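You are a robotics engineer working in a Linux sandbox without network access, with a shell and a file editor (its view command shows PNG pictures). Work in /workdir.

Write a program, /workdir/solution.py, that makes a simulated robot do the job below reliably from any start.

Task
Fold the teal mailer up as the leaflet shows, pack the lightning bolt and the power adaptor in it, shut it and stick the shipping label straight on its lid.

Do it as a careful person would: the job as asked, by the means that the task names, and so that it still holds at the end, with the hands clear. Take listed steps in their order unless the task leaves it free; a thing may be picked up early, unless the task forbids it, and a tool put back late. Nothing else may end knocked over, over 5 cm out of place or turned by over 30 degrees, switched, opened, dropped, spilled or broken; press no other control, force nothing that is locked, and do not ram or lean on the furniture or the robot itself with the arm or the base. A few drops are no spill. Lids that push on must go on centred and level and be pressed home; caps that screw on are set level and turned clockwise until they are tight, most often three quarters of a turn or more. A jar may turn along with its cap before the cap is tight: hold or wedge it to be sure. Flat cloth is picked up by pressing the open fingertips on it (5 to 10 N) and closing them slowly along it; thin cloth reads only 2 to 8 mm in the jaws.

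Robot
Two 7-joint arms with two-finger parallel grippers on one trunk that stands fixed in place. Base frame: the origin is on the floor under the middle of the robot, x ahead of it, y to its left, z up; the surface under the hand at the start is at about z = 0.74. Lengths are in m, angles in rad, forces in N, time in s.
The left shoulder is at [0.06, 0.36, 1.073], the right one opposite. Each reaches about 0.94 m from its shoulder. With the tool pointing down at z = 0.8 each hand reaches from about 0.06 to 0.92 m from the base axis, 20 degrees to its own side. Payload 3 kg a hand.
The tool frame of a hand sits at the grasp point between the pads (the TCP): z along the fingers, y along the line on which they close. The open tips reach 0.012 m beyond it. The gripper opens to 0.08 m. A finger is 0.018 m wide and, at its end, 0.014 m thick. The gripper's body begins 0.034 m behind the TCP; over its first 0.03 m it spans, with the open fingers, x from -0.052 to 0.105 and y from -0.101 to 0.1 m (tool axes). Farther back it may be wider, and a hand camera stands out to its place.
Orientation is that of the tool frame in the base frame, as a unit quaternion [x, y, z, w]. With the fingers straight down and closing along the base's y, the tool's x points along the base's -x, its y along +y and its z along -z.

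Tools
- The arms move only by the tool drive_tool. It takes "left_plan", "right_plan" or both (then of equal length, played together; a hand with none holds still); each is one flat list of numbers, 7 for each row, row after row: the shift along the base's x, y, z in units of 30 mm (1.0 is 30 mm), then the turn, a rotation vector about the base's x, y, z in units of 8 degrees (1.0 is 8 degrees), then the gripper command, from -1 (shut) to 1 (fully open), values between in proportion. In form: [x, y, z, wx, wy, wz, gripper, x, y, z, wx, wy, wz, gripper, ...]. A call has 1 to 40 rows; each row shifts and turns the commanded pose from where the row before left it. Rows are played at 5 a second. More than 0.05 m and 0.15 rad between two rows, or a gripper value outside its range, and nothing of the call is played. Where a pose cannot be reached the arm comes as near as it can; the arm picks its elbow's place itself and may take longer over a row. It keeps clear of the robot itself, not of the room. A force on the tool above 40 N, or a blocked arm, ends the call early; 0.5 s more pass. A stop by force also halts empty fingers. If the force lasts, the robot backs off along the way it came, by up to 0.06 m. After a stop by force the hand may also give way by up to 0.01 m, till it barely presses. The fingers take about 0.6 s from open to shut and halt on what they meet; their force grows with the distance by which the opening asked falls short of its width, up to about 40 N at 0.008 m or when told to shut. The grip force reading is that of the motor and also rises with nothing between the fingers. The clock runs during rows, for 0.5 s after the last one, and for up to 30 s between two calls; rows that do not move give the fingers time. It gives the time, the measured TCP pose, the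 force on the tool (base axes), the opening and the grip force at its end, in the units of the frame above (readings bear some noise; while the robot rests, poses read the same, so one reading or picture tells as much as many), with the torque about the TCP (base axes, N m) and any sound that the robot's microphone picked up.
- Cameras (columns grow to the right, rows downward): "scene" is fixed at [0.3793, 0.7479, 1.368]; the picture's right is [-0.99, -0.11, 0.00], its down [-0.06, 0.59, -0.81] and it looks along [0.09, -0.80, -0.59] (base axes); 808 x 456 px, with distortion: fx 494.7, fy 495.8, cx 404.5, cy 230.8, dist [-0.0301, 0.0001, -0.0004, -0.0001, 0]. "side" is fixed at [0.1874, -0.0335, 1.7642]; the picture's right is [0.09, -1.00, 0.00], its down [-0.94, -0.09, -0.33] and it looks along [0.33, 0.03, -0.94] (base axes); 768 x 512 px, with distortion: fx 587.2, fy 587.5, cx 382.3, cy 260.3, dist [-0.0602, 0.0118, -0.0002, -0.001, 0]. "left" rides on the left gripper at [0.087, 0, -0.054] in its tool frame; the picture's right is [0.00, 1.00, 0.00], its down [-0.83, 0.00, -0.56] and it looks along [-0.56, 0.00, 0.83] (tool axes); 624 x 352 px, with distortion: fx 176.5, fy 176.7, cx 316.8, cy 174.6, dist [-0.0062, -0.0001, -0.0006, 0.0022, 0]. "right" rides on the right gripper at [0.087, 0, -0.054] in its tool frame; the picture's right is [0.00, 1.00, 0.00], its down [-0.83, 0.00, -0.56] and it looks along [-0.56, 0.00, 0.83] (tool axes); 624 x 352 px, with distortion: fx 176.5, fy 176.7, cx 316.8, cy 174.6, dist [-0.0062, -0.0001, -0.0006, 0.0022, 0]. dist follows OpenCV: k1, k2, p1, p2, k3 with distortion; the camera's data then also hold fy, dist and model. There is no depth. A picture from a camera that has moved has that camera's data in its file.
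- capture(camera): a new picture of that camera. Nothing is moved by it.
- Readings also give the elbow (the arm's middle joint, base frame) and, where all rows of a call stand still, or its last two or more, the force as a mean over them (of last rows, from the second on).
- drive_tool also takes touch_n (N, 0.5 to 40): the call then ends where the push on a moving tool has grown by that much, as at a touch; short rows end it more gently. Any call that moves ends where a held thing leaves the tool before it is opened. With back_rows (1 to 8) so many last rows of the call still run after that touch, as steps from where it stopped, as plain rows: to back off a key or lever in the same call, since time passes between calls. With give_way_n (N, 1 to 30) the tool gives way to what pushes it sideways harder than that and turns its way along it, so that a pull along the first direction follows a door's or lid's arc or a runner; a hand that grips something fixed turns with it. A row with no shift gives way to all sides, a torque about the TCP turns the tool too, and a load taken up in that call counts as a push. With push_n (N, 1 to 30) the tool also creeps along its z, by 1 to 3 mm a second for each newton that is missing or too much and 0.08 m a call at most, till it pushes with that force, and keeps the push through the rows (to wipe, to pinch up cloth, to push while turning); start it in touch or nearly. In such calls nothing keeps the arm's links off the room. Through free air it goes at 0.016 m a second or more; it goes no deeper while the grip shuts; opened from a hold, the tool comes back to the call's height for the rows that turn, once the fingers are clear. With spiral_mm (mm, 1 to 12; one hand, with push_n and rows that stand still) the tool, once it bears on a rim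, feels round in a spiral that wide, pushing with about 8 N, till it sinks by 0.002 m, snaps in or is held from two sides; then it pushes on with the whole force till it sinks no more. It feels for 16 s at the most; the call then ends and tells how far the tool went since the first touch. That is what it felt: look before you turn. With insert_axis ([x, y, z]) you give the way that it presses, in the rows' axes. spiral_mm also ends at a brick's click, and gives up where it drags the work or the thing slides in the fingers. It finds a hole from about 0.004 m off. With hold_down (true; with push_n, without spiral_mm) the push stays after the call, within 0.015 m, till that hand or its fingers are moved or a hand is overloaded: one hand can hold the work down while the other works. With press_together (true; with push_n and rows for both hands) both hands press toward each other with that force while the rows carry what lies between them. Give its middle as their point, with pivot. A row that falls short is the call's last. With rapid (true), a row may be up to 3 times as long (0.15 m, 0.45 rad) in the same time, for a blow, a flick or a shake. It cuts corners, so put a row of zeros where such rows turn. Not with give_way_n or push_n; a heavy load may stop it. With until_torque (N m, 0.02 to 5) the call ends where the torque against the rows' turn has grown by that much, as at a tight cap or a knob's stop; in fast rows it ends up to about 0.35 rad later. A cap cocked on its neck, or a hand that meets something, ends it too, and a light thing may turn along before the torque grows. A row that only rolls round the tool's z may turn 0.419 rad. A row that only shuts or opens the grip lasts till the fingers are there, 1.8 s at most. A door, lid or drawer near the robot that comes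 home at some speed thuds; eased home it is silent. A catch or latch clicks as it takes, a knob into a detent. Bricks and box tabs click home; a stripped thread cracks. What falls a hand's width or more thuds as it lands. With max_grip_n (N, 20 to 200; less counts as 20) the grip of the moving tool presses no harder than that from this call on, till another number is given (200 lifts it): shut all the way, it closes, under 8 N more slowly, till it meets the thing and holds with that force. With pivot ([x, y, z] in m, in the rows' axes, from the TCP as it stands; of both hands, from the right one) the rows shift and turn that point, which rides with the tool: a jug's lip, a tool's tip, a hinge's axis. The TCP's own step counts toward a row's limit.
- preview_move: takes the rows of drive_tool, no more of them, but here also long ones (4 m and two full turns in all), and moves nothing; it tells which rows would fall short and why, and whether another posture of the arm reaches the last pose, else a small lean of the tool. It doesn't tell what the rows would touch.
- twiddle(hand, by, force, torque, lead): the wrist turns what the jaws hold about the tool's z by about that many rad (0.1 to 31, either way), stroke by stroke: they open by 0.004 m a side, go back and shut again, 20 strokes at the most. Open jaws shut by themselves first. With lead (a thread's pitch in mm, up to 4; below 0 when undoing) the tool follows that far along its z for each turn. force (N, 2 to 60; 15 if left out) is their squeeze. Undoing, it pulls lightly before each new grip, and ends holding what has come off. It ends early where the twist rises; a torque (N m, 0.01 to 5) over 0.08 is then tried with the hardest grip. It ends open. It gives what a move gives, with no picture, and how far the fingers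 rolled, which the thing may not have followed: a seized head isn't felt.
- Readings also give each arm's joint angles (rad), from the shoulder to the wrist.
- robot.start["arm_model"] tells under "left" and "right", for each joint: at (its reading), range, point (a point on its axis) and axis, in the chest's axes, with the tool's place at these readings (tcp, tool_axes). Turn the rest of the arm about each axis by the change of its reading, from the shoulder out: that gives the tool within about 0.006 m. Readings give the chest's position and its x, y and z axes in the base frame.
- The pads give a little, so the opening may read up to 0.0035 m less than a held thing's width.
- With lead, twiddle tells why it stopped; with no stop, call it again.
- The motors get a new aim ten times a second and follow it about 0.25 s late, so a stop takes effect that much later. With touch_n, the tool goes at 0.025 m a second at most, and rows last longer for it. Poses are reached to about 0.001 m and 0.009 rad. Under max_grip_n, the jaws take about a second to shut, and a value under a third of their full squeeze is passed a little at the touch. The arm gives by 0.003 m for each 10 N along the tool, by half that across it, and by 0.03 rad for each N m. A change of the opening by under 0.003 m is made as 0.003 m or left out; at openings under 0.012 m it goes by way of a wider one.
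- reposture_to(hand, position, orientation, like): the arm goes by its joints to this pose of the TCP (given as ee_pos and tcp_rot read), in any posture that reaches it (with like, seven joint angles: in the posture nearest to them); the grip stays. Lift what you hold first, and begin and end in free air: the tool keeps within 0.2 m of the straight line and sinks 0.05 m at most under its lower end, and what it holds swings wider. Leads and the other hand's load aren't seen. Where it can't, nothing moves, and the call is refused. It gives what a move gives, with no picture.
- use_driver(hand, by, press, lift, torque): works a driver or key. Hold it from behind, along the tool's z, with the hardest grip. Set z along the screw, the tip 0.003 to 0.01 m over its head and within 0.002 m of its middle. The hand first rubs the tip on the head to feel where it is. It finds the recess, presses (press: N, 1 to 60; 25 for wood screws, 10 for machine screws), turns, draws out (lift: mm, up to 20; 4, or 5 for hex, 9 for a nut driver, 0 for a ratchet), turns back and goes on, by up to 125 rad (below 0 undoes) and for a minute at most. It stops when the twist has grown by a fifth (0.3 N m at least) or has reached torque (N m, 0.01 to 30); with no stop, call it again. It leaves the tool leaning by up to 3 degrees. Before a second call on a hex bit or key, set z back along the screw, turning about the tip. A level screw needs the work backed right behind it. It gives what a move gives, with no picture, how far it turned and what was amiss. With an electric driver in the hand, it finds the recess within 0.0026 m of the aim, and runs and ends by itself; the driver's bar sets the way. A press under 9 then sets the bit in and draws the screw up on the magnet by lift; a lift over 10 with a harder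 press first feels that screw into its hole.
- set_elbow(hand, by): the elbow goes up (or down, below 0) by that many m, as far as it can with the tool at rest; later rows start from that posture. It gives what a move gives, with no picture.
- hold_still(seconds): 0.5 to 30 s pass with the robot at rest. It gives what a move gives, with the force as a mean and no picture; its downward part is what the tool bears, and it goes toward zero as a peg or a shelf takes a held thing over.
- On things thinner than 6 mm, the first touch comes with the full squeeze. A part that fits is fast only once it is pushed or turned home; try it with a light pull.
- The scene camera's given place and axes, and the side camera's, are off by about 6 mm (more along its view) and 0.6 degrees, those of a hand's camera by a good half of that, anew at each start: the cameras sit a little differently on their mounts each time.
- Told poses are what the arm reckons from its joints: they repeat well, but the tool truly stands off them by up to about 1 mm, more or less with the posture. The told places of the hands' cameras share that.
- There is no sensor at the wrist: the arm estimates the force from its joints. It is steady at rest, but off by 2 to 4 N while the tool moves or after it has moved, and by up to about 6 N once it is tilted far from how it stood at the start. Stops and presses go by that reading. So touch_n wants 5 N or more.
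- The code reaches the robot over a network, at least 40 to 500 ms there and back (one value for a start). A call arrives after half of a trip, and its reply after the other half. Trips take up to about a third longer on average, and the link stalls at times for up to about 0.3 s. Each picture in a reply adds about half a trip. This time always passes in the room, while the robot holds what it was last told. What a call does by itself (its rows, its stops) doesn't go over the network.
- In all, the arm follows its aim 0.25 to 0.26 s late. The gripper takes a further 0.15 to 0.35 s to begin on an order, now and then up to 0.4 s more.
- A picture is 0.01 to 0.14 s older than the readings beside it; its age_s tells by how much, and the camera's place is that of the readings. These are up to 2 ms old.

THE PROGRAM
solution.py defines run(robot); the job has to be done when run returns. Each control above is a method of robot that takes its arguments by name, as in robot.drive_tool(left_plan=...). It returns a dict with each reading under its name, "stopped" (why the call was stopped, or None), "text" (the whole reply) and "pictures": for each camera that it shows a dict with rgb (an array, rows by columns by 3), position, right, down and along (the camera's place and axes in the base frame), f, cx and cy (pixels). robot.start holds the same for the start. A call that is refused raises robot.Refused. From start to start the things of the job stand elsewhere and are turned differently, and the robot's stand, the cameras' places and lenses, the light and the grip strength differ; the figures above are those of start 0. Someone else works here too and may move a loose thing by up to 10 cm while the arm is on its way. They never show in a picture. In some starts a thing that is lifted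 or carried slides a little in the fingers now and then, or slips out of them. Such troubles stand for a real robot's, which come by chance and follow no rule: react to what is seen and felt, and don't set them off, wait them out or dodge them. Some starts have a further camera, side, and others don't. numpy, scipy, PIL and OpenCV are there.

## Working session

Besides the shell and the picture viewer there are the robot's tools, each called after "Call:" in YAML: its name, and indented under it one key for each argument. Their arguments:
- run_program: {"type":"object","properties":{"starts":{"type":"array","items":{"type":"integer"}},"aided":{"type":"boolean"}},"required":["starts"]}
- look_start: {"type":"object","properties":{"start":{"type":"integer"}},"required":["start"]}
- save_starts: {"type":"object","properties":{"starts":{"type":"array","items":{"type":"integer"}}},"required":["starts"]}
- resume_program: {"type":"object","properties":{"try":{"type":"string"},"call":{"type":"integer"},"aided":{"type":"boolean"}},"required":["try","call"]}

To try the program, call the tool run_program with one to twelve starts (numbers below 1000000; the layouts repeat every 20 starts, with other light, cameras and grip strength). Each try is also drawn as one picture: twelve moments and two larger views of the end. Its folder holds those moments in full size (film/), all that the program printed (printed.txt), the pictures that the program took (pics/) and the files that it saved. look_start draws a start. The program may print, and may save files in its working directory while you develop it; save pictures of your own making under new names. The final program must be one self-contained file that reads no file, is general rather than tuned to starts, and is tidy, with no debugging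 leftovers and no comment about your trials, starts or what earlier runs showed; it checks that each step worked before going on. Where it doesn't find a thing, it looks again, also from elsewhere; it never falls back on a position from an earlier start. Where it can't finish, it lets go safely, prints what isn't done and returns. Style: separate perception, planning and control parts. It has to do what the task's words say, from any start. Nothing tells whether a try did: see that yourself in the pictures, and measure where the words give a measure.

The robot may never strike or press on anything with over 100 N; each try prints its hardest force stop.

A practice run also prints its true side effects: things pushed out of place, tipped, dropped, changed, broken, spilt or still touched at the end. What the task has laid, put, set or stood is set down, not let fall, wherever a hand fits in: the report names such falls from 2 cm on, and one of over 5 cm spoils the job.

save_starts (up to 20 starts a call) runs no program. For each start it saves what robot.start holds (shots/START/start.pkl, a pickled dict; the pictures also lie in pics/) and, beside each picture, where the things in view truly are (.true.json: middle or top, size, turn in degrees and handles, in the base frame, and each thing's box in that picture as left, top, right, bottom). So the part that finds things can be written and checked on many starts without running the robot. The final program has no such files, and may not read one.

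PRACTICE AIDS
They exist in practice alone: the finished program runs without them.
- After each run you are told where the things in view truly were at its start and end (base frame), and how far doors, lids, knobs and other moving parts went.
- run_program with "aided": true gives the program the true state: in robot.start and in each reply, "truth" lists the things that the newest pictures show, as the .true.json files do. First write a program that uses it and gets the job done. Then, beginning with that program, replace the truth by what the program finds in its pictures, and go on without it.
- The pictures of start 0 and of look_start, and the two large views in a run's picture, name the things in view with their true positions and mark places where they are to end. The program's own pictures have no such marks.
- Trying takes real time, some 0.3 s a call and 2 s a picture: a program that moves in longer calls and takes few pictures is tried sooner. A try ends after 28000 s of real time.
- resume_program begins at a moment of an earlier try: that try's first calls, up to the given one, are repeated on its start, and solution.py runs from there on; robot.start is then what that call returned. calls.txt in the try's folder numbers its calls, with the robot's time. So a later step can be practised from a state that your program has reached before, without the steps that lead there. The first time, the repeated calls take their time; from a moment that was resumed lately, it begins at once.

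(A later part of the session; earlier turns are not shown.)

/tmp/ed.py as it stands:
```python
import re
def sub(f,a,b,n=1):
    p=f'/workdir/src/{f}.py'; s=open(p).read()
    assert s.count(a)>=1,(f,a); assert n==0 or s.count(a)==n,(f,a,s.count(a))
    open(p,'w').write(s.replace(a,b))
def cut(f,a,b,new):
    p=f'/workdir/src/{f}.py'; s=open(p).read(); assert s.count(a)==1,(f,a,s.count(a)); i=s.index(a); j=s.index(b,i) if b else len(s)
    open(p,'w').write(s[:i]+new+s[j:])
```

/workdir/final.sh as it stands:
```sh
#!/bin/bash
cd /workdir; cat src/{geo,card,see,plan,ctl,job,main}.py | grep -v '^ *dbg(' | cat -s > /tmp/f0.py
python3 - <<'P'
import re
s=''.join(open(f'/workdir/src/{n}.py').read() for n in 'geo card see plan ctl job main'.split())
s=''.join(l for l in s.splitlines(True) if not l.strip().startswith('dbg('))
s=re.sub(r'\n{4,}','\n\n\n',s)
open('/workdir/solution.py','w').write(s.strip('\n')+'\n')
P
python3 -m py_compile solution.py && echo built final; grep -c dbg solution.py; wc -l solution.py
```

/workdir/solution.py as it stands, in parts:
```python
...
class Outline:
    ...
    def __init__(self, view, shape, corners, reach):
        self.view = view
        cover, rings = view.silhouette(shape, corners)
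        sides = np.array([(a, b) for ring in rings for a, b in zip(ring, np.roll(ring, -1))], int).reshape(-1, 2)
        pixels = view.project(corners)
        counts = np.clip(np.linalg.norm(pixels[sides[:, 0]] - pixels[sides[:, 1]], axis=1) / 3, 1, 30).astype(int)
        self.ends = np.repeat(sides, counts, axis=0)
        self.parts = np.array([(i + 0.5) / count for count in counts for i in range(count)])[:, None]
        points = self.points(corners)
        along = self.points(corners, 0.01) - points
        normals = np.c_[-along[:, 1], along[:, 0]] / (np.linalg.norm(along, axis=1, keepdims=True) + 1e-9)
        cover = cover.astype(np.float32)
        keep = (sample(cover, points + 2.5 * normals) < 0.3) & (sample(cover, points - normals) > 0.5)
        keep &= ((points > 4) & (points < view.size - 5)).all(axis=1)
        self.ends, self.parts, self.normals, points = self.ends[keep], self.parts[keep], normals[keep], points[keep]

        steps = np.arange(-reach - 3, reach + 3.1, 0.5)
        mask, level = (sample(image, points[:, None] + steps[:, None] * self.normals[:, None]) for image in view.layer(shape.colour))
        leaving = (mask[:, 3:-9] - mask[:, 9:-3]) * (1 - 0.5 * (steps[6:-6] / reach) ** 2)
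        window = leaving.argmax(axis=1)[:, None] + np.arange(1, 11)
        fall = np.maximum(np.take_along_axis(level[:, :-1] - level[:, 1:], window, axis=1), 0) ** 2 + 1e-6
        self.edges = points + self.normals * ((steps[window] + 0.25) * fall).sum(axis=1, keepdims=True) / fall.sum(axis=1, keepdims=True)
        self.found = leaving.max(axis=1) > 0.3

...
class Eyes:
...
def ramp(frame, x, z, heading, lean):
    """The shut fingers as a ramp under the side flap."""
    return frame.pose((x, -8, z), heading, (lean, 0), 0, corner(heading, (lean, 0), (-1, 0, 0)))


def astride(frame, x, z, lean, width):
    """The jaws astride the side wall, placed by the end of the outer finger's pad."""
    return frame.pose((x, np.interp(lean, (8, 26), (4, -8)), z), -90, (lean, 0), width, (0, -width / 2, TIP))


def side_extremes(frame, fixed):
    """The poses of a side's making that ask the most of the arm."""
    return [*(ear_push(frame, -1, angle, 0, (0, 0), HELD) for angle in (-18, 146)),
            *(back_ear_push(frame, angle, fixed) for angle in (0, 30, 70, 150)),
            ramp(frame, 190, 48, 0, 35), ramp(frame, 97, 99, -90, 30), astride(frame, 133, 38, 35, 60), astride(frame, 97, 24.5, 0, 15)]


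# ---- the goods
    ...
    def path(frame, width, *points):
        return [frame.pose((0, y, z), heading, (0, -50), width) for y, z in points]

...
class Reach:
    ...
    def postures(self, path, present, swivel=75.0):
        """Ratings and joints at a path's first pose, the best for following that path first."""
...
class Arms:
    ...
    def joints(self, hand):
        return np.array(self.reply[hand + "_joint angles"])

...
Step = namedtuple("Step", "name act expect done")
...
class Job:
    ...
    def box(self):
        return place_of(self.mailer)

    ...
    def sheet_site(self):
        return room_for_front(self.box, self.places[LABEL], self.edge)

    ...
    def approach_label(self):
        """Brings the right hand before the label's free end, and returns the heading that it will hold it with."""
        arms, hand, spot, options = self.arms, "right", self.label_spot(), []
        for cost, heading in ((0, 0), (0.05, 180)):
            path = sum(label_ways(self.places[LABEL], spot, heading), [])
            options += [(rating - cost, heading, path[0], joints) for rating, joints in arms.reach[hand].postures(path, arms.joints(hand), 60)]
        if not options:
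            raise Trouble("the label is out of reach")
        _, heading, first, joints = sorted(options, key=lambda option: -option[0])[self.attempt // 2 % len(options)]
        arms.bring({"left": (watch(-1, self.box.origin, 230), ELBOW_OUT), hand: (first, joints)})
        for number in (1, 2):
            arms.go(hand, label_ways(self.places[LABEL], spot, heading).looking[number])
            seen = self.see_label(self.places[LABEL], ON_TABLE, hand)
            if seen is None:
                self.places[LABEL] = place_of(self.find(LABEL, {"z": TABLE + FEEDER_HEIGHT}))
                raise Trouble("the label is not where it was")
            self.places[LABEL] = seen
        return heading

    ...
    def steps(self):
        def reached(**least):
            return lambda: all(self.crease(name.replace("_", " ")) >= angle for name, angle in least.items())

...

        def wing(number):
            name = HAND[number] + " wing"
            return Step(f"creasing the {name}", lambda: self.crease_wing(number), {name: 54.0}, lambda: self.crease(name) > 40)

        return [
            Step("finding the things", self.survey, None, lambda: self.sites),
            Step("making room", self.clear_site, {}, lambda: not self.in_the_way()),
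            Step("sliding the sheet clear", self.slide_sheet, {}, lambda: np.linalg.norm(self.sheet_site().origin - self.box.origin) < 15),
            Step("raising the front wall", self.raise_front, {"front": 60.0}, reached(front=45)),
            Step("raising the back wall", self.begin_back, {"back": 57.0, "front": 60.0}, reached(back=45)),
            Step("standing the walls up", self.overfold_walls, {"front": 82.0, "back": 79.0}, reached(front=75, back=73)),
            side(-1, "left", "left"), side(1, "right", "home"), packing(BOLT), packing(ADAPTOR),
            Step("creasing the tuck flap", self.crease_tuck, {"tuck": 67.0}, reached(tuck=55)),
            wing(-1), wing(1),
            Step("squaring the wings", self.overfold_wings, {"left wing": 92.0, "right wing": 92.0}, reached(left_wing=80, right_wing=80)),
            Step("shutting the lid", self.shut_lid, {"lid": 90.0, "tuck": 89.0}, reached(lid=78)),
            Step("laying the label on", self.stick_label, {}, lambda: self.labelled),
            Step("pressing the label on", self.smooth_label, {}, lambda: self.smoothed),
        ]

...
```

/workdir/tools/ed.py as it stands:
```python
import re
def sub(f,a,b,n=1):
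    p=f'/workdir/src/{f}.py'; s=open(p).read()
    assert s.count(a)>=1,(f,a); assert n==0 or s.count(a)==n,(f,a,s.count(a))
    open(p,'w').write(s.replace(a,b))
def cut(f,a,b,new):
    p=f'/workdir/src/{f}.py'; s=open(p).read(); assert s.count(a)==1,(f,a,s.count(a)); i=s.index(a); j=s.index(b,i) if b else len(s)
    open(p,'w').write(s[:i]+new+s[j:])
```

```bash
cd /workdir; cat > /tmp/e.py <<'E'
exec(open('/workdir/tools/ed.py').read())
sub('geo','import re\n','''"""Folds the teal mailer, packs the lightning bolt and the power adaptor in it, shuts it and labels it.

The parts: geometry, the things' measures, perception, planning, and control of the arms and of the job."""

import re
''')
sub('see','''        self.edges = points + self.normals * ((steps[window] + 0.25) * fall).sum(axis=1, keepdims=True) / fall.sum(axis=1, keepdims=True)
''','''        self.edges = points + self.normals * (((steps[window] + 0.25) * fall).sum(axis=1) / fall.sum(axis=1))[:, None]
''')
sub('plan','''            ramp(frame, 190, 48, 0, 35), ramp(frame, 97, 99, -90, 30), astride(frame, 133, 38, 35, 60), astride(frame, 97, 24.5, 0, 15)]
''','''            ramp(frame, 190, 48, 0, 35), ramp(frame, 97, 99, -90, 30),
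            astride(frame, 133, 38, 35, 60), astride(frame, 97, 24.5, 0, 15)]
''')
sub('job','''            options += [(rating - cost, heading, path[0], joints) for rating, joints in arms.reach[hand].postures(path, arms.joints(hand), 60)]
''','''            rated = arms.reach[hand].postures(path, arms.joints(hand), 60)
            options += [(rating - cost, heading, path[0], joints) for rating, joints in rated]
''')
sub('job','''            Step("sliding the sheet clear", self.slide_sheet, {}, lambda: np.linalg.norm(self.sheet_site().origin - self.box.origin) < 15),
''','''            Step("sliding the sheet clear", self.slide_sheet, {},
                 lambda: np.linalg.norm(self.sheet_site().origin - self.box.origin) < 15),
''')
sub('job','''            Step("squaring the wings", self.overfold_wings, {"left wing": 92.0, "right wing": 92.0}, reached(left_wing=80, right_wing=80)),
''','''            Step("squaring the wings", self.overfold_wings, {"left wing": 92.0, "right wing": 92.0},
                 reached(left_wing=80, right_wing=80)),
''')
E
python3 /tmp/e.py; ./final.sh; head -16 solution.py; tail -32 solution.py
```

```text
built final
0
1830 solution.py
"""Folds the teal mailer, packs the lightning bolt and the power adaptor in it, shuts it and labels it.

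The parts: geometry, the things' measures, perception, planning, and control of the arms and of the job."""

import re
from collections import namedtuple
from contextlib import contextmanager

import cv2
import numpy as np
from scipy.ndimage import map_coordinates
from scipy.spatial.transform import Rotation

# ======================================================================================
# Geometry. Lengths are in mm and angles in degrees; only the Arms class speaks metres.
# ======================================================================================

    def guarded(self, name, act):
        """Tells whether an action ran through. If it did not, the hands let go."""
        try:
            act()
            return True
        except self.troubles as trouble:
            print(f"Trouble in {name}: {trouble}")
            self.arms.withdraw()
            return False

    def perform(self, step):
        """Tries a step until it is seen to be done, and tells whether it is."""
        for self.attempt in range(ATTEMPTS):
            if step.done():
                return True
            self.guarded(step.name, step.act)
            if step.expect is not None and not any(self.guarded("looking", lambda: self.look(step.expect)) for _ in range(2)):
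                return False
        return step.done()


def run(robot):
    job = Job(robot)
    steps = job.steps()
    while steps and job.perform(steps[0]):
        steps.pop(0)
    if steps:
        job.guarded("standing clear", job.overview)
        print("Not done: " + "; ".join(step.name for step in steps) + ".")
    else:
        print("The mailer is folded, packed, shut and labelled.")
```

Call:
run_program:
  starts: [200,205,210,212,213,214,215,216,218,219]
  aided: false

```text
start 200: the program ran to its end; ended at 958 s after 475 calls; force stops 0; side effects: none; picture: runs/086_start200/film.png
truly, at the start (base frame, m): teal mailer middle [0.535, 0.075, 0.741], turned 140.0 degrees; lightning bolt middle [0.68, 0.281, 0.748], turned 112.0 degrees; teal mailer inside top [0.533, 0.072, 0.743], turned 140.0 degrees; power adaptor middle [0.425, 0.298, 0.751], turned 123.0 degrees; shipping label middle [0.483, -0.34, 0.815], turned -65.0 degrees; teal mailer left inner wall middle [0.683, -0.051, 0.741], turned to 0.0 degrees (shut 90.0, open 0.0); teal mailer right front ear middle [0.504, 0.216, 0.741], turned to -0.0 degrees (shut 90.0, open 0.0); teal mailer left wall top middle [0.657, -0.029, 0.741], turned to 0.0 degrees (shut 90.0, open 0.0); teal mailer left back ear middle [0.567, -0.065, 0.741], turned to 0.0 degrees (shut 90.0, open 0.0); label feeder middle [0.518, -0.324, 0.777], turned -65.0 degrees; teal mailer left outer wall middle [0.63, -0.006, 0.741], turned to -0.0 degrees (shut 90.0, open 0.0); teal mailer left lid wing middle [0.502, -0.126, 0.741], turned to 0.0 degrees (shut 90.0, open 0.0); mailer leaflet middle [0.887, -0.006, 0.873], turned -90.0 degrees; teal mailer right wall top middle [0.414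, 0.179, 0.741], turned to 0.0 degrees (shut 90.0, open 0.0); teal mailer right inner wall middle [0.388, 0.201, 0.741], turned to 0.0 degrees (shut 90.0, open 0.0); teal mailer right outer wall middle [0.44, 0.156, 0.741], turned to -0.0 degrees (shut 90.0, open 0.0)
truly, at the end (base frame, m): teal mailer middle [0.482, 0.002, 0.741], turned -92.0 degrees; lightning bolt middle [0.479, 0.024, 0.751], turned 133.0 degrees; teal mailer inside top [0.486, 0.002, 0.743], turned -92.0 degrees; power adaptor middle [0.473, -0.036, 0.754], turned 177.0 degrees; shipping label middle [0.481, -0.022, 0.806], turned -92.0 degrees; teal mailer left wall top middle [0.485, 0.092, 0.805], turned to 87.5 degrees (shut 90.0, open 0.0); teal mailer right wall top middle [0.479, -0.088, 0.804], turned to 90.9 degrees (shut 90.0, open 0.0); teal mailer left lid wing middle [0.486, 0.082, 0.781], turned to 94.9 degrees (shut 90.0, open 0.0); teal mailer right lid wing middle [0.48, -0.079, 0.781], turned to 93.2 degrees (shut 90.0, open 0.0); teal mailer left outer wall middle [0.485, 0.095, 0.773], turned to 89.6 degrees (shut 90.0, open 0.0); teal mailer right outer wall middle [0.478, -0.092, 0.773], turned to 89.6 degrees (shut 90.0, open 0.0); teal mailer left inner wall middle [0.485, 0.088, 0.774], turned to 91.9 degrees (shut 90.0, open 0.0); teal mailer right inner wall middle [0.479, -0.084, 0.773], turned to 88.4 degrees (shut 90.0, open 0.0); teal mailer left front ear middle [0.453, 0.093, 0.772], turned to 89.5 degrees (shut 90.0, open 0.0); teal mailer right back ear middle [0.51, -0.089, 0.772], turned to 89.5 degrees (shut 90.0, open 0.0); teal mailer right front ear middle [0.447, -0.087, 0.772], turned to 89.5 degrees (shut 90.0, open 0.0)
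truly, parts that move: teal mailer left inner wall turns from 90 (shut) to 0 (open) degrees: 0 at the start, 0 to 121.5 on the way, 91.9 at the end; teal mailer right front ear turns from 90 (shut) to 0 (open) degrees: -0 at the start, -13.8 to 146.6 on the way, 89.5 at the end; teal mailer left wall top turns from 90 (shut) to 0 (open) degrees: 0 at the start, -0.3 to 89.6 on the way, 87.5 at the end; teal mailer left back ear turns from 90 (shut) to 0 (open) degrees: 0 at the start, -15.9 to 152 on the way, 89.5 at the end; teal mailer left outer wall turns from 90 (shut) to 0 (open) degrees: -0 at the start, -0 to 90.4 on the way, 89.6 at the end; teal mailer left lid wing turns from 90 (shut) to 0 (open) degrees: 0 at the start, -38.3 to 163.2 on the way, 94.9 at the end; teal mailer right wall top turns from 90 (shut) to 0 (open) degrees: 0 at the start, -0.3 to 98.3 on the way, 90.9 at the end; teal mailer right inner wall turns from 90 (shut) to 0 (open) degrees: 0 at the start, -0.1 to 91 on the way, 88.4 at the end
The mailer is folded, packed, shut and labelled.

start 205: the program ran to its end; ended at 968 s after 488 calls; force stops 1, the hardest at 40 N; side effects: none; picture: runs/086_start205/film.png
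truly, at the start (base frame, m): teal mailer middle [0.54, -0.007, 0.741], turned -116.0 degrees; lightning bolt middle [0.521, 0.299, 0.748], turned -13.0 degrees; teal mailer inside top [0.543, -0.009, 0.743], turned -116.0 degrees; power adaptor middle [0.666, 0.254, 0.751], turned -8.0 degrees; shipping label middle [0.763, -0.259, 0.815], turned -127.0 degrees; teal mailer right back ear middle [0.568, -0.148, 0.741], turned to 0.0 degrees (shut 90.0, open 0.0); teal mailer right outer wall middle [0.486, -0.12, 0.741], turned to -0.0 degrees (shut 90.0, open 0.0); teal mailer right wall top middle [0.471, -0.151, 0.741], turned to 0.0 degrees (shut 90.0, open 0.0); teal mailer right inner wall middle [0.456, -0.182, 0.741], turned to 0.0 degrees (shut 90.0, open 0.0); teal mailer right lid wing middle [0.652, -0.177, 0.741], turned to 0.0 degrees (shut 90.0, open 0.0); teal mailer back wall middle [0.619, -0.045, 0.741], turned to -0.0 degrees (shut 90.0, open 0.0); teal mailer left front ear middle [0.511, 0.134, 0.741], turned to -0.0 degrees (shut 90.0, open 0.0); teal mailer right front ear middle [0.412, -0.073, 0.741], turned to -0.0 degrees (shut 90.0, open 0.0); teal mailer lid middle [0.697, -0.082, 0.741], turned to -0.0 degrees (shut 90.0, open 0.0); teal mailer left inner wall middle [0.623, 0.168, 0.741], turned to 0.0 degrees (shut 90.0, open 0.0); teal mailer left wall top middle [0.609, 0.137, 0.741], turned to 0.0 degrees (shut 90.0, open 0.0)
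truly, at the end (base frame, m): teal mailer middle [0.485, 0.008, 0.741], turned -92.0 degrees; lightning bolt middle [0.486, 0.032, 0.751], turned -49.0 degrees; teal mailer inside top [0.489, 0.008, 0.743], turned -92.0 degrees; power adaptor middle [0.479, -0.031, 0.754], turned -2.0 degrees; shipping label middle [0.478, -0.018, 0.804], turned -91.0 degrees; teal mailer left wall top middle [0.488, 0.098, 0.805], turned to 86.9 degrees (shut 90.0, open 0.0); teal mailer right wall top middle [0.483, -0.082, 0.804], turned to 90.9 degrees (shut 90.0, open 0.0); teal mailer right lid wing middle [0.484, -0.073, 0.779], turned to 91.6 degrees (shut 90.0, open 0.0); teal mailer left lid wing middle [0.489, 0.088, 0.779], turned to 95.3 degrees (shut 90.0, open 0.0); teal mailer right outer wall middle [0.483, -0.086, 0.773], turned to 89.6 degrees (shut 90.0, open 0.0); teal mailer left outer wall middle [0.488, 0.101, 0.773], turned to 89.6 degrees (shut 90.0, open 0.0); teal mailer left inner wall middle [0.488, 0.094, 0.774], turned to 92.4 degrees (shut 90.0, open 0.0); teal mailer right inner wall middle [0.483, -0.078, 0.773], turned to 88.5 degrees (shut 90.0, open 0.0); teal mailer left front ear middle [0.456, 0.099, 0.772], turned to 89.5 degrees (shut 90.0, open 0.0); teal mailer right front ear middle [0.451, -0.081, 0.772], turned to 89.5 degrees (shut 90.0, open 0.0); teal mailer right back ear middle [0.514, -0.083, 0.771], turned to 89.5 degrees (shut 90.0, open 0.0)
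truly, parts that move: teal mailer right back ear turns from 90 (shut) to 0 (open) degrees: 0 at the start, -15.9 to 147.3 on the way, 89.5 at the end; teal mailer right outer wall turns from 90 (shut) to 0 (open) degrees: -0 at the start, -2.1 to 90.3 on the way, 89.6 at the end; teal mailer right wall top turns from 90 (shut) to 0 (open) degrees: 0 at the start, -0.1 to 97.4 on the way, 90.9 at the end; teal mailer right inner wall turns from 90 (shut) to 0 (open) degrees: 0 at the start, 0 to 98.1 on the way, 88.5 at the end; teal mailer right lid wing turns from 90 (shut) to 0 (open) degrees: 0 at the start, -0.5 to 158.1 on the way, 91.6 at the end; teal mailer back wall turns from 90 (shut) to 0 (open) degrees: -0 at the start, -0.2 to 143.5 on the way, 90.9 at the end; teal mailer left front ear turns from 90 (shut) to 0 (open) degrees: -0 at the start, -15.3 to 147.8 on the way, 89.5 at the end; teal mailer right front ear turns from 90 (shut) to 0 (open) degrees: -0 at the start, -15.3 to 140.8 on the way, 89.5 at the end
The mailer is folded, packed, shut and labelled.

start 210: the program ran to its end; ended at 1035 s after 500 calls; force stops 0; side effects: none; picture: runs/086_start210/film.png
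truly, at the start (base frame, m): teal mailer middle [0.324, 0.005, 0.741], turned -91.0 degrees; lightning bolt middle [0.31, 0.346, 0.748], turned -87.0 degrees; teal mailer inside top [0.328, 0.005, 0.743], turned -91.0 degrees; power adaptor middle [0.51, 0.253, 0.751], turned -113.0 degrees; shipping label middle [0.478, -0.296, 0.815], turned -114.0 degrees; label feeder middle [0.512, -0.311, 0.777], turned -114.0 degrees; mailer leaflet middle [0.776, -0.063, 0.873], turned -89.0 degrees; teal mailer right lid wing middle [0.497, -0.103, 0.741], turned to 0.0 degrees (shut 90.0, open 0.0); teal mailer tuck flap middle [0.581, 0.0, 0.741], turned to -0.0 degrees (shut 90.0, open 0.0); teal mailer left inner wall middle [0.328, 0.2, 0.741], turned to 0.0 degrees (shut 90.0, open 0.0); teal mailer right back ear middle [0.408, -0.111, 0.741], turned to 0.0 degrees (shut 90.0, open 0.0); teal mailer lid middle [0.498, 0.002, 0.741], turned to -0.0 degrees (shut 90.0, open 0.0); teal mailer left wall top middle [0.327, 0.165, 0.741], turned to 0.0 degrees (shut 90.0, open 0.0); teal mailer left back ear middle [0.413, 0.119, 0.741], turned to 0.0 degrees (shut 90.0, open 0.0); teal mailer left lid wing middle [0.501, 0.107, 0.741], turned to 0.0 degrees (shut 90.0, open 0.0); teal mailer left outer wall middle [0.327, 0.13, 0.741], turned to -0.0 degrees (shut 90.0, open 0.0)
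truly, at the end (base frame, m): teal mailer middle [0.481, 0.008, 0.741], turned -91.0 degrees; lightning bolt middle [0.478, 0.032, 0.751], turned -47.0 degrees; teal mailer inside top [0.485, 0.008, 0.743], turned -91.0 degrees; power adaptor middle [0.473, -0.029, 0.754], turned -2.0 degrees; shipping label middle [0.482, -0.017, 0.806], turned -91.0 degrees; teal mailer left wall top middle [0.483, 0.098, 0.805], turned to 86.6 degrees (shut 90.0, open 0.0); teal mailer right wall top middle [0.478, -0.082, 0.804], turned to 91.4 degrees (shut 90.0, open 0.0); teal mailer left lid wing middle [0.483, 0.088, 0.781], turned to 94.7 degrees (shut 90.0, open 0.0); teal mailer right lid wing middle [0.48, -0.073, 0.781], turned to 92.3 degrees (shut 90.0, open 0.0); teal mailer left outer wall middle [0.483, 0.101, 0.773], turned to 89.6 degrees (shut 90.0, open 0.0); teal mailer right outer wall middle [0.478, -0.086, 0.773], turned to 89.6 degrees (shut 90.0, open 0.0); teal mailer left inner wall middle [0.483, 0.094, 0.774], turned to 92.8 degrees (shut 90.0, open 0.0); teal mailer right inner wall middle [0.479, -0.078, 0.773], turned to 88.0 degrees (shut 90.0, open 0.0); teal mailer left front ear middle [0.451, 0.099, 0.772], turned to 89.5 degrees (shut 90.0, open 0.0); teal mailer left back ear middle [0.514, 0.097, 0.772], turned to 89.5 degrees (shut 90.0, open 0.0); teal mailer right back ear middle [0.51, -0.083, 0.772], turned to 89.5 degrees (shut 90.0, open 0.0)
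truly, parts that move: teal mailer right lid wing turns from 90 (shut) to 0 (open) degrees: 0 at the start, -0.2 to 159.8 on the way, 92.3 at the end; teal mailer tuck flap turns from 90 (shut) to 0 (open) degrees: -0 at the start, -0.3 to 119.5 on the way, 89.5 at the end; teal mailer left inner wall turns from 90 (shut) to 0 (open) degrees: 0 at the start, 0 to 114.5 on the way, 92.8 at the end; teal mailer right back ear turns from 90 (shut) to 0 (open) degrees: 0 at the start, -15.7 to 146.7 on the way, 89.5 at the end; teal mailer lid turns from 90 (shut) to 0 (open) degrees: -0 at the start, -0 to 90.1 on the way, 90 at the end; teal mailer left wall top turns from 90 (shut) to 0 (open) degrees: 0 at the start, -0.3 to 89 on the way, 86.6 at the end; teal mailer left back ear turns from 90 (shut) to 0 (open) degrees: 0 at the start, -15.7 to 153.1 on the way, 89.5 at the end; teal mailer left lid wing turns from 90 (shut) to 0 (open) degrees: 0 at the start, -42.8 to 163.8 on the way, 94.7 at the end
Trouble in packing the lightning bolt: a hand fell short of its pose
Trouble in packing the lightning bolt: a hand fell short of its pose
The mailer is folded, packed, shut and labelled.

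start 212: the program ran to its end; ended at 903 s after 464 calls; force stops 0; side effects: none; picture: runs/086_start212/film.png
truly, at the start (base frame, m): teal mailer middle [0.636, -0.005, 0.741], turned 157.0 degrees; lightning bolt middle [0.575, 0.421, 0.748], turned 95.0 degrees; teal mailer inside top [0.634, -0.009, 0.743], turned 157.0 degrees; power adaptor middle [0.778, 0.179, 0.751], turned 23.0 degrees; shipping label middle [0.658, -0.345, 0.815], turned -90.0 degrees; label feeder middle [0.696, -0.345, 0.777], turned -90.0 degrees; teal mailer tuck flap middle [0.534, -0.241, 0.741], turned to -0.0 degrees (shut 90.0, open 0.0); teal mailer left lid wing middle [0.664, -0.207, 0.741], turned to 0.0 degrees (shut 90.0, open 0.0); teal mailer right front ear middle [0.565, 0.12, 0.741], turned to -0.0 degrees (shut 90.0, open 0.0); teal mailer lid middle [0.567, -0.165, 0.741], turned to -0.0 degrees (shut 90.0, open 0.0); teal mailer left back ear middle [0.707, -0.13, 0.741], turned to 0.0 degrees (shut 90.0, open 0.0); teal mailer back wall middle [0.601, -0.086, 0.741], turned to -0.0 degrees (shut 90.0, open 0.0); teal mailer front wall middle [0.671, 0.076, 0.741], turned to 0.0 degrees (shut 90.0, open 0.0); teal mailer right wall top middle [0.489, 0.058, 0.741], turned to 0.0 degrees (shut 90.0, open 0.0); teal mailer right inner wall middle [0.458, 0.072, 0.741], turned to 0.0 degrees (shut 90.0, open 0.0); teal mailer right lid wing middle [0.47, -0.124, 0.741], turned to 0.0 degrees (shut 90.0, open 0.0)
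truly, at the end (base frame, m): teal mailer middle [0.491, 0.008, 0.741], turned -90.0 degrees; teal mailer inside top [0.495, 0.008, 0.743], turned -90.0 degrees; power adaptor middle [0.475, -0.029, 0.754], turned -2.0 degrees; shipping label middle [0.493, -0.016, 0.804], turned -90.0 degrees; teal mailer left wall top middle [0.49, 0.098, 0.805], turned to 86.9 degrees (shut 90.0, open 0.0); teal mailer right wall top middle [0.491, -0.082, 0.805], turned to 88.7 degrees (shut 90.0, open 0.0); teal mailer left lid wing middle [0.492, 0.088, 0.779], turned to 93.6 degrees (shut 90.0, open 0.0); teal mailer right lid wing middle [0.492, -0.073, 0.779], turned to 92.9 degrees (shut 90.0, open 0.0); teal mailer left outer wall middle [0.49, 0.101, 0.773], turned to 89.6 degrees (shut 90.0, open 0.0); teal mailer right outer wall middle [0.491, -0.086, 0.773], turned to 89.6 degrees (shut 90.0, open 0.0); teal mailer left inner wall middle [0.49, 0.094, 0.774], turned to 92.5 degrees (shut 90.0, open 0.0); teal mailer right inner wall middle [0.491, -0.079, 0.774], turned to 90.7 degrees (shut 90.0, open 0.0); teal mailer left front ear middle [0.459, 0.098, 0.772], turned to 89.5 degrees (shut 90.0, open 0.0); teal mailer right front ear middle [0.459, -0.082, 0.772], turned to 89.5 degrees (shut 90.0, open 0.0); teal mailer left back ear middle [0.521, 0.098, 0.771], turned to 89.5 degrees (shut 90.0, open 0.0); teal mailer right back ear middle [0.522, -0.082, 0.771], turned to 89.5 degrees (shut 90.0, open 0.0)
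truly, parts that move: teal mailer tuck flap turns from 90 (shut) to 0 (open) degrees: -0 at the start, -1.9 to 119.9 on the way, 88.1 at the end; teal mailer left lid wing turns from 90 (shut) to 0 (open) degrees: 0 at the start, -44.4 to 162.4 on the way, 93.6 at the end; teal mailer right front ear turns from 90 (shut) to 0 (open) degrees: -0 at the start, -14.3 to 142.6 on the way, 89.5 at the end; teal mailer lid turns from 90 (shut) to 0 (open) degrees: -0 at the start, -0 to 91.5 on the way, 91.5 at the end; teal mailer left back ear turns from 90 (shut) to 0 (open) degrees: 0 at the start, -20 to 155.1 on the way, 89.5 at the end; teal mailer back wall turns from 90 (shut) to 0 (open) degrees: -0 at the start, -0.4 to 145.3 on the way, 90.9 at the end; teal mailer front wall turns from 90 (shut) to 0 (open) degrees: 0 at the start, 0 to 143.3 on the way, 89.5 at the end; teal mailer right wall top turns from 90 (shut) to 0 (open) degrees: 0 at the start, -0.2 to 98.7 on the way, 88.7 at the end
The mailer is folded, packed, shut and labelled.

start 213: the program ran to its end; ended at 1191 s after 588 calls; force stops 3, the hardest at 44 N; side effects: order box lid is still touched; order box flap is still touched; picture: runs/086_start213/film.png
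truly, at the start (base frame, m): teal mailer middle [0.335, -0.046, 0.741], turned -76.0 degrees; lightning bolt middle [0.588, 0.245, 0.748], turned 178.0 degrees; teal mailer inside top [0.339, -0.045, 0.743], turned -76.0 degrees; power adaptor middle [0.417, 0.265, 0.751], turned 141.0 degrees; shipping label middle [0.457, -0.395, 0.815], turned -69.0 degrees; label feeder middle [0.492, -0.381, 0.777], turned -69.0 degrees; teal mailer right inner wall middle [0.38, -0.235, 0.741], turned to 0.0 degrees (shut 90.0, open 0.0); teal mailer right wall top middle [0.372, -0.202, 0.741], turned to 0.0 degrees (shut 90.0, open 0.0); teal mailer right back ear middle [0.446, -0.138, 0.741], turned to 0.0 degrees (shut 90.0, open 0.0); teal mailer left lid wing middle [0.48, 0.097, 0.741], turned to 0.0 degrees (shut 90.0, open 0.0); teal mailer right outer wall middle [0.364, -0.168, 0.741], turned to -0.0 degrees (shut 90.0, open 0.0); teal mailer right lid wing middle [0.529, -0.108, 0.741], turned to 0.0 degrees (shut 90.0, open 0.0); teal mailer left back ear middle [0.392, 0.086, 0.741], turned to 0.0 degrees (shut 90.0, open 0.0); teal mailer right front ear middle [0.278, -0.178, 0.741], turned to -0.0 degrees (shut 90.0, open 0.0); teal mailer left inner wall middle [0.289, 0.142, 0.741], turned to 0.0 degrees (shut 90.0, open 0.0); teal mailer tuck flap middle [0.585, 0.014, 0.741], turned to -0.0 degrees (shut 90.0, open 0.0)
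truly, at the end (base frame, m): teal mailer middle [0.39, -0.22, 0.899], turned 180.0 degrees; lightning bolt middle [0.403, -0.189, 0.893], turned 4.0 degrees; teal mailer inside top [0.39, -0.223, 0.902], turned 180.0 degrees; power adaptor middle [0.325, -0.195, 0.899], turned 90.0 degrees; shipping label middle [0.457, -0.395, 0.815], turned -69.0 degrees; teal mailer tuck flap middle [0.391, -0.229, 1.063], turned to 172.0 degrees (shut 90.0, open 0.0); teal mailer lid middle [0.391, -0.235, 1.036], turned to -22.9 degrees (shut 90.0, open 0.0); teal mailer left lid wing middle [0.471, -0.212, 1.034], turned to 93.4 degrees (shut 90.0, open 0.0); teal mailer right lid wing middle [0.31, -0.212, 1.035], turned to 94.2 degrees (shut 90.0, open 0.0); teal mailer back wall middle [0.39, -0.254, 0.954], turned to 89.0 degrees (shut 90.0, open 0.0); teal mailer left wall top middle [0.481, -0.189, 0.954], turned to 85.2 degrees (shut 90.0, open 0.0); teal mailer right wall top middle [0.3, -0.189, 0.954], turned to 88.2 degrees (shut 90.0, open 0.0); teal mailer left back ear middle [0.481, -0.233, 0.941], turned to 89.5 degrees (shut 90.0, open 0.0); teal mailer right back ear middle [0.3, -0.233, 0.941], turned to 89.5 degrees (shut 90.0, open 0.0); teal mailer left inner wall middle [0.477, -0.204, 0.927], turned to 94.1 degrees (shut 90.0, open 0.0); teal mailer right inner wall middle [0.304, -0.204, 0.927], turned to 91.1 degrees (shut 90.0, open 0.0)
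truly, parts that move: teal mailer right inner wall turns from 90 (shut) to 0 (open) degrees: 0 at the start, -0.5 to 105.1 on the way, 91.1 at the end; teal mailer right wall top turns from 90 (shut) to 0 (open) degrees: 0 at the start, -0.7 to 98.1 on the way, 88.2 at the end; teal mailer right back ear turns from 90 (shut) to 0 (open) degrees: 0 at the start, -14.3 to 148.3 on the way, 89.5 at the end; teal mailer left lid wing turns from 90 (shut) to 0 (open) degrees: 0 at the start, -37.5 to 162.3 on the way, 93.4 at the end; teal mailer right outer wall turns from 90 (shut) to 0 (open) degrees: -0 at the start, -2.9 to 90.4 on the way, 89.6 at the end; teal mailer right lid wing turns from 90 (shut) to 0 (open) degrees: 0 at the start, -0.6 to 163.3 on the way, 94.2 at the end; teal mailer left back ear turns from 90 (shut) to 0 (open) degrees: 0 at the start, -14.3 to 153.4 on the way, 89.5 at the end; teal mailer right front ear turns from 90 (shut) to 0 (open) degrees: -0 at the start, -16 to 144 on the way, 89.5 at the end
Trouble in raising the front wall: the front edge does not come up
Trouble in raising the front wall: a hand fell short of its pose
Trouble in raising the front wall: a hand fell short of its pose
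Trouble in raising the front wall: a hand fell short of its pose
Trouble in shutting the lid: stopped in row 8 (right hand): the force on the tool passed its limit at 43 N (the readings are from after the stop)
Trouble in shutting the lid: stopped in row 8 (right hand): the force on the tool passed its limit at 44 N (the readings are from after the stop)
Trouble in looking: the teal mailer is nowhere to be seen
Trouble in looking: the teal mailer is nowhere to be seen
Not done: shutting the lid; laying the label on; pressing the label on.

start 214: the program ran to its end; ended at 751 s after 398 calls; force stops 0; side effects: order adaptor on the floor; order adaptor was dropped, not set down; picture: runs/086_start214/film.png
truly, at the start (base frame, m): teal mailer middle [0.344, -0.038, 0.741], turned -87.0 degrees; lightning bolt middle [0.399, 0.246, 0.748], turned 169.0 degrees; teal mailer inside top [0.348, -0.038, 0.743], turned -87.0 degrees; power adaptor middle [0.559, 0.179, 0.751], turned -84.0 degrees; shipping label middle [0.541, -0.337, 0.815], turned -114.0 degrees; label feeder middle [0.576, -0.353, 0.777], turned -114.0 degrees; teal mailer right lid wing middle [0.524, -0.135, 0.741], turned to 0.0 degrees (shut 90.0, open 0.0); teal mailer right back ear middle [0.436, -0.149, 0.741], turned to 0.0 degrees (shut 90.0, open 0.0); teal mailer left lid wing middle [0.513, 0.076, 0.741], turned to 0.0 degrees (shut 90.0, open 0.0); teal mailer left back ear middle [0.425, 0.081, 0.741], turned to 0.0 degrees (shut 90.0, open 0.0); teal mailer right inner wall middle [0.354, -0.232, 0.741], turned to 0.0 degrees (shut 90.0, open 0.0); teal mailer right wall top middle [0.352, -0.198, 0.741], turned to 0.0 degrees (shut 90.0, open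 0.0); teal mailer left inner wall middle [0.334, 0.156, 0.741], turned to 0.0 degrees (shut 90.0, open 0.0); teal mailer left wall top middle [0.336, 0.121, 0.741], turned to 0.0 degrees (shut 90.0, open 0.0); mailer leaflet middle [0.826, -0.072, 0.873], turned -90.0 degrees; teal mailer right outer wall middle [0.35, -0.163, 0.741], turned to -0.0 degrees (shut 90.0, open 0.0)
truly, at the end (base frame, m): teal mailer middle [0.474, 0.012, 0.741], turned -90.0 degrees; lightning bolt middle [0.471, 0.031, 0.751], turned 135.0 degrees; teal mailer inside top [0.478, 0.012, 0.743], turned -90.0 degrees; power adaptor middle [0.638, 0.419, 0.011], turned 0.0 degrees; shipping label middle [0.541, -0.337, 0.815], turned -114.0 degrees; teal mailer left lid wing middle [0.528, 0.117, 0.86], turned to -0.2 degrees (shut 90.0, open 0.0); teal mailer tuck flap middle [0.521, 0.012, 0.942], turned to 0.0 degrees (shut 90.0, open 0.0); teal mailer right lid wing middle [0.527, -0.093, 0.86], turned to -0.9 degrees (shut 90.0, open 0.0); teal mailer left wall top middle [0.474, 0.103, 0.805], turned to 88.1 degrees (shut 90.0, open 0.0); teal mailer right wall top middle [0.473, -0.078, 0.805], turned to 89.3 degrees (shut 90.0, open 0.0); teal mailer left front ear middle [0.442, 0.103, 0.772], turned to 89.5 degrees (shut 90.0, open 0.0); teal mailer lid middle [0.527, 0.012, 0.859], turned to 5.0 degrees (shut 90.0, open 0.0); teal mailer left outer wall middle [0.474, 0.106, 0.773], turned to 89.6 degrees (shut 90.0, open 0.0); teal mailer left inner wall middle [0.474, 0.099, 0.774], turned to 91.3 degrees (shut 90.0, open 0.0); teal mailer right front ear middle [0.441, -0.077, 0.772], turned to 89.5 degrees (shut 90.0, open 0.0); teal mailer right outer wall middle [0.473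, -0.081, 0.773], turned to 89.6 degrees (shut 90.0, open 0.0)
truly, parts that move: teal mailer right lid wing turns from 90 (shut) to 0 (open) degrees: 0 at the start, -0.9 to 0.2 on the way, -0.9 at the end; teal mailer right back ear turns from 90 (shut) to 0 (open) degrees: 0 at the start, -16.2 to 146.5 on the way, 89.5 at the end; teal mailer left lid wing turns from 90 (shut) to 0 (open) degrees: 0 at the start, -0.3 to 0 on the way, -0.2 at the end; teal mailer left back ear turns from 90 (shut) to 0 (open) degrees: 0 at the start, -16.2 to 152.8 on the way, 89.5 at the end; teal mailer right inner wall turns from 90 (shut) to 0 (open) degrees: 0 at the start, 0 to 108.8 on the way, 90 at the end; teal mailer right wall top turns from 90 (shut) to 0 (open) degrees: 0 at the start, -0.2 to 99 on the way, 89.3 at the end; teal mailer left inner wall turns from 90 (shut) to 0 (open) degrees: 0 at the start, 0 to 114.5 on the way, 91.3 at the end; teal mailer left wall top turns from 90 (shut) to 0 (open) degrees: 0 at the start, -0.3 to 89.8 on the way, 88.1 at the end
Trouble in packing the power adaptor: the power adaptor is nowhere to be seen
Trouble in packing the power adaptor: the power adaptor is nowhere to be seen
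Trouble in packing the power adaptor: the power adaptor is nowhere to be seen
Trouble in packing the power adaptor: the power adaptor is nowhere to be seen
Trouble in packing the power adaptor: the power adaptor is nowhere to be seen
Not done: packing the power adaptor; creasing the tuck flap; creasing the left wing; creasing the right wing; squaring the wings; shutting the lid; laying the label on; pressing the label on.

start 215: the program ran to its end; ended at 1019 s after 537 calls; force stops 6, the hardest at 45 N; side effects: none; picture: runs/086_start215/film.png
truly, at the start (base frame, m): teal mailer middle [0.54, 0.118, 0.741], turned -104.0 degrees; lightning bolt middle [0.76, 0.286, 0.748], turned 38.0 degrees; teal mailer inside top [0.544, 0.117, 0.743], turned -104.0 degrees; power adaptor middle [0.825, 0.162, 0.751], turned 57.0 degrees; shipping label middle [0.676, -0.284, 0.815], turned -84.0 degrees; teal mailer left front ear middle [0.485, 0.251, 0.741], turned to -0.0 degrees (shut 90.0, open 0.0); teal mailer left wall top middle [0.58, 0.273, 0.741], turned to 0.0 degrees (shut 90.0, open 0.0); teal mailer left outer wall middle [0.571, 0.24, 0.741], turned to -0.0 degrees (shut 90.0, open 0.0); teal mailer left inner wall middle [0.588, 0.306, 0.741], turned to 0.0 degrees (shut 90.0, open 0.0); teal mailer front wall middle [0.455, 0.14, 0.741], turned to 0.0 degrees (shut 90.0, open 0.0); teal mailer left back ear middle [0.653, 0.208, 0.741], turned to 0.0 degrees (shut 90.0, open 0.0); label feeder middle [0.713, -0.28, 0.777], turned -84.0 degrees; teal mailer back wall middle [0.626, 0.097, 0.741], turned to -0.0 degrees (shut 90.0, open 0.0); teal mailer left lid wing middle [0.736, 0.177, 0.741], turned to 0.0 degrees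 (shut 90.0, open 0.0); teal mailer right front ear middle [0.428, 0.028, 0.741], turned to -0.0 degrees (shut 90.0, open 0.0); teal mailer right outer wall middle [0.509, -0.003, 0.741], turned to -0.0 degrees (shut 90.0, open 0.0)
truly, at the end (base frame, m): teal mailer middle [0.341, 0.045, 0.086], turned -67.0 degrees; lightning bolt middle [0.381, 0.097, 0.011], turned 65.0 degrees; teal mailer inside top [0.339, 0.045, 0.082], turned -67.0 degrees; power adaptor middle [0.425, 0.03, 0.014], turned -1.0 degrees; shipping label middle [0.676, -0.284, 0.815], turned -84.0 degrees
truly, parts that move: teal mailer left front ear turns from 90 (shut) to 0 (open) degrees: -0 at the start, -12.9 to 145.7 on the way, 89.5 at the end; teal mailer left wall top turns from 90 (shut) to 0 (open) degrees: 0 at the start, -0.3 to 89.5 on the way, 85.3 at the end; teal mailer left outer wall turns from 90 (shut) to 0 (open) degrees: -0 at the start, -0 to 90.4 on the way, 89.6 at the end; teal mailer left inner wall turns from 90 (shut) to 0 (open) degrees: 0 at the start, 0 to 121.6 on the way, 94 at the end; teal mailer front wall turns from 90 (shut) to 0 (open) degrees: 0 at the start, 0 to 142.6 on the way, 89.7 at the end; teal mailer left back ear turns from 90 (shut) to 0 (open) degrees: 0 at the start, -16.6 to 153.7 on the way, 89.5 at the end; teal mailer back wall turns from 90 (shut) to 0 (open) degrees: -0 at the start, -0.3 to 143.8 on the way, 90.7 at the end; teal mailer left lid wing turns from 90 (shut) to 0 (open) degrees: 0 at the start, -40.9 to 161.9 on the way, 93.3 at the end
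Trouble in raising the front wall: the front edge does not come up
Trouble in shutting the lid: stopped in row 8 (right hand): the force on the tool passed its limit at 45 N (the readings are from after the stop)
Trouble in shutting the lid: stopped in row 8 (right hand): the force on the tool passed its limit at 45 N (the readings are from after the stop)
Trouble in shutting the lid: stopped in row 8 (right hand): the force on the tool passed its limit at 45 N (the readings are from after the stop)
Trouble in shutting the lid: stopped in row 8 (right hand): the force on the tool passed its limit at 44 N (the readings are from after the stop)
Trouble in looking: the teal mailer is nowhere to be seen
Trouble in looking: the teal mailer is nowhere to be seen
Not done: shutting the lid; laying the label on; pressing the label on.

start 216: the program ran to its end; ended at 891 s after 461 calls; force stops 0; side effects: none; picture: runs/086_start216/film.png
truly, at the start (base frame, m): teal mailer middle [0.423, 0.002, 0.741], turned -82.0 degrees; lightning bolt middle [0.537, 0.267, 0.748], turned -145.0 degrees; teal mailer inside top [0.427, 0.002, 0.743], turned -82.0 degrees; power adaptor middle [0.549, 0.404, 0.751], turned 160.0 degrees; shipping label middle [0.602, -0.355, 0.815], turned -65.0 degrees; teal mailer right inner wall middle [0.45, -0.191, 0.741], turned to 0.0 degrees (shut 90.0, open 0.0); label feeder middle [0.637, -0.339, 0.777], turned -65.0 degrees; teal mailer right wall top middle [0.445, -0.157, 0.741], turned to 0.0 degrees (shut 90.0, open 0.0); teal mailer right back ear middle [0.525, -0.1, 0.741], turned to 0.0 degrees (shut 90.0, open 0.0); teal mailer right outer wall middle [0.44, -0.122, 0.741], turned to -0.0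 degrees (shut 90.0, open 0.0); teal mailer right lid wing middle [0.611, -0.079, 0.741], turned to 0.0 degrees (shut 90.0, open 0.0); teal mailer right front ear middle [0.353, -0.124, 0.741], turned to -0.0 degrees (shut 90.0, open 0.0); teal mailer back wall middle [0.51, 0.014, 0.741], turned to -0.0 degrees (shut 90.0, open 0.0); teal mailer lid middle [0.596, 0.025, 0.741], turned to -0.0 degrees (shut 90.0, open 0.0); teal mailer left lid wing middle [0.582, 0.13, 0.741], turned to 0.0 degrees (shut 90.0, open 0.0); teal mailer tuck flap middle [0.678, 0.037, 0.741], turned to -0.0 degrees (shut 90.0, open 0.0)
truly, at the end (base frame, m): teal mailer middle [0.493, 0.002, 0.741], turned -91.0 degrees; lightning bolt middle [0.49, 0.024, 0.751], turned -47.0 degrees; teal mailer inside top [0.497, 0.002, 0.743], turned -91.0 degrees; power adaptor middle [0.486, -0.035, 0.754], turned 178.0 degrees; shipping label middle [0.493, -0.022, 0.806], turned -91.0 degrees; teal mailer right wall top middle [0.491, -0.088, 0.805], turned to 90.4 degrees (shut 90.0, open 0.0); teal mailer left wall top middle [0.494, 0.092, 0.805], turned to 87.2 degrees (shut 90.0, open 0.0); teal mailer right lid wing middle [0.492, -0.079, 0.781], turned to 91.9 degrees (shut 90.0, open 0.0); teal mailer left lid wing middle [0.495, 0.083, 0.781], turned to 92.4 degrees (shut 90.0, open 0.0); teal mailer right outer wall middle [0.491, -0.091, 0.773], turned to 89.6 degrees (shut 90.0, open 0.0); teal mailer left outer wall middle [0.494, 0.096, 0.773], turned to 89.6 degrees (shut 90.0, open 0.0); teal mailer right inner wall middle [0.492, -0.084, 0.773], turned to 89.0 degrees (shut 90.0, open 0.0); teal mailer left inner wall middle [0.494, 0.089, 0.774], turned to 92.1 degrees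 (shut 90.0, open 0.0); teal mailer right front ear middle [0.46, -0.087, 0.772], turned to 89.5 degrees (shut 90.0, open 0.0); teal mailer left front ear middle [0.463, 0.093, 0.772], turned to 89.5 degrees (shut 90.0, open 0.0); teal mailer left back ear middle [0.525, 0.092, 0.771], turned to 89.5 degrees (shut 90.0, open 0.0)
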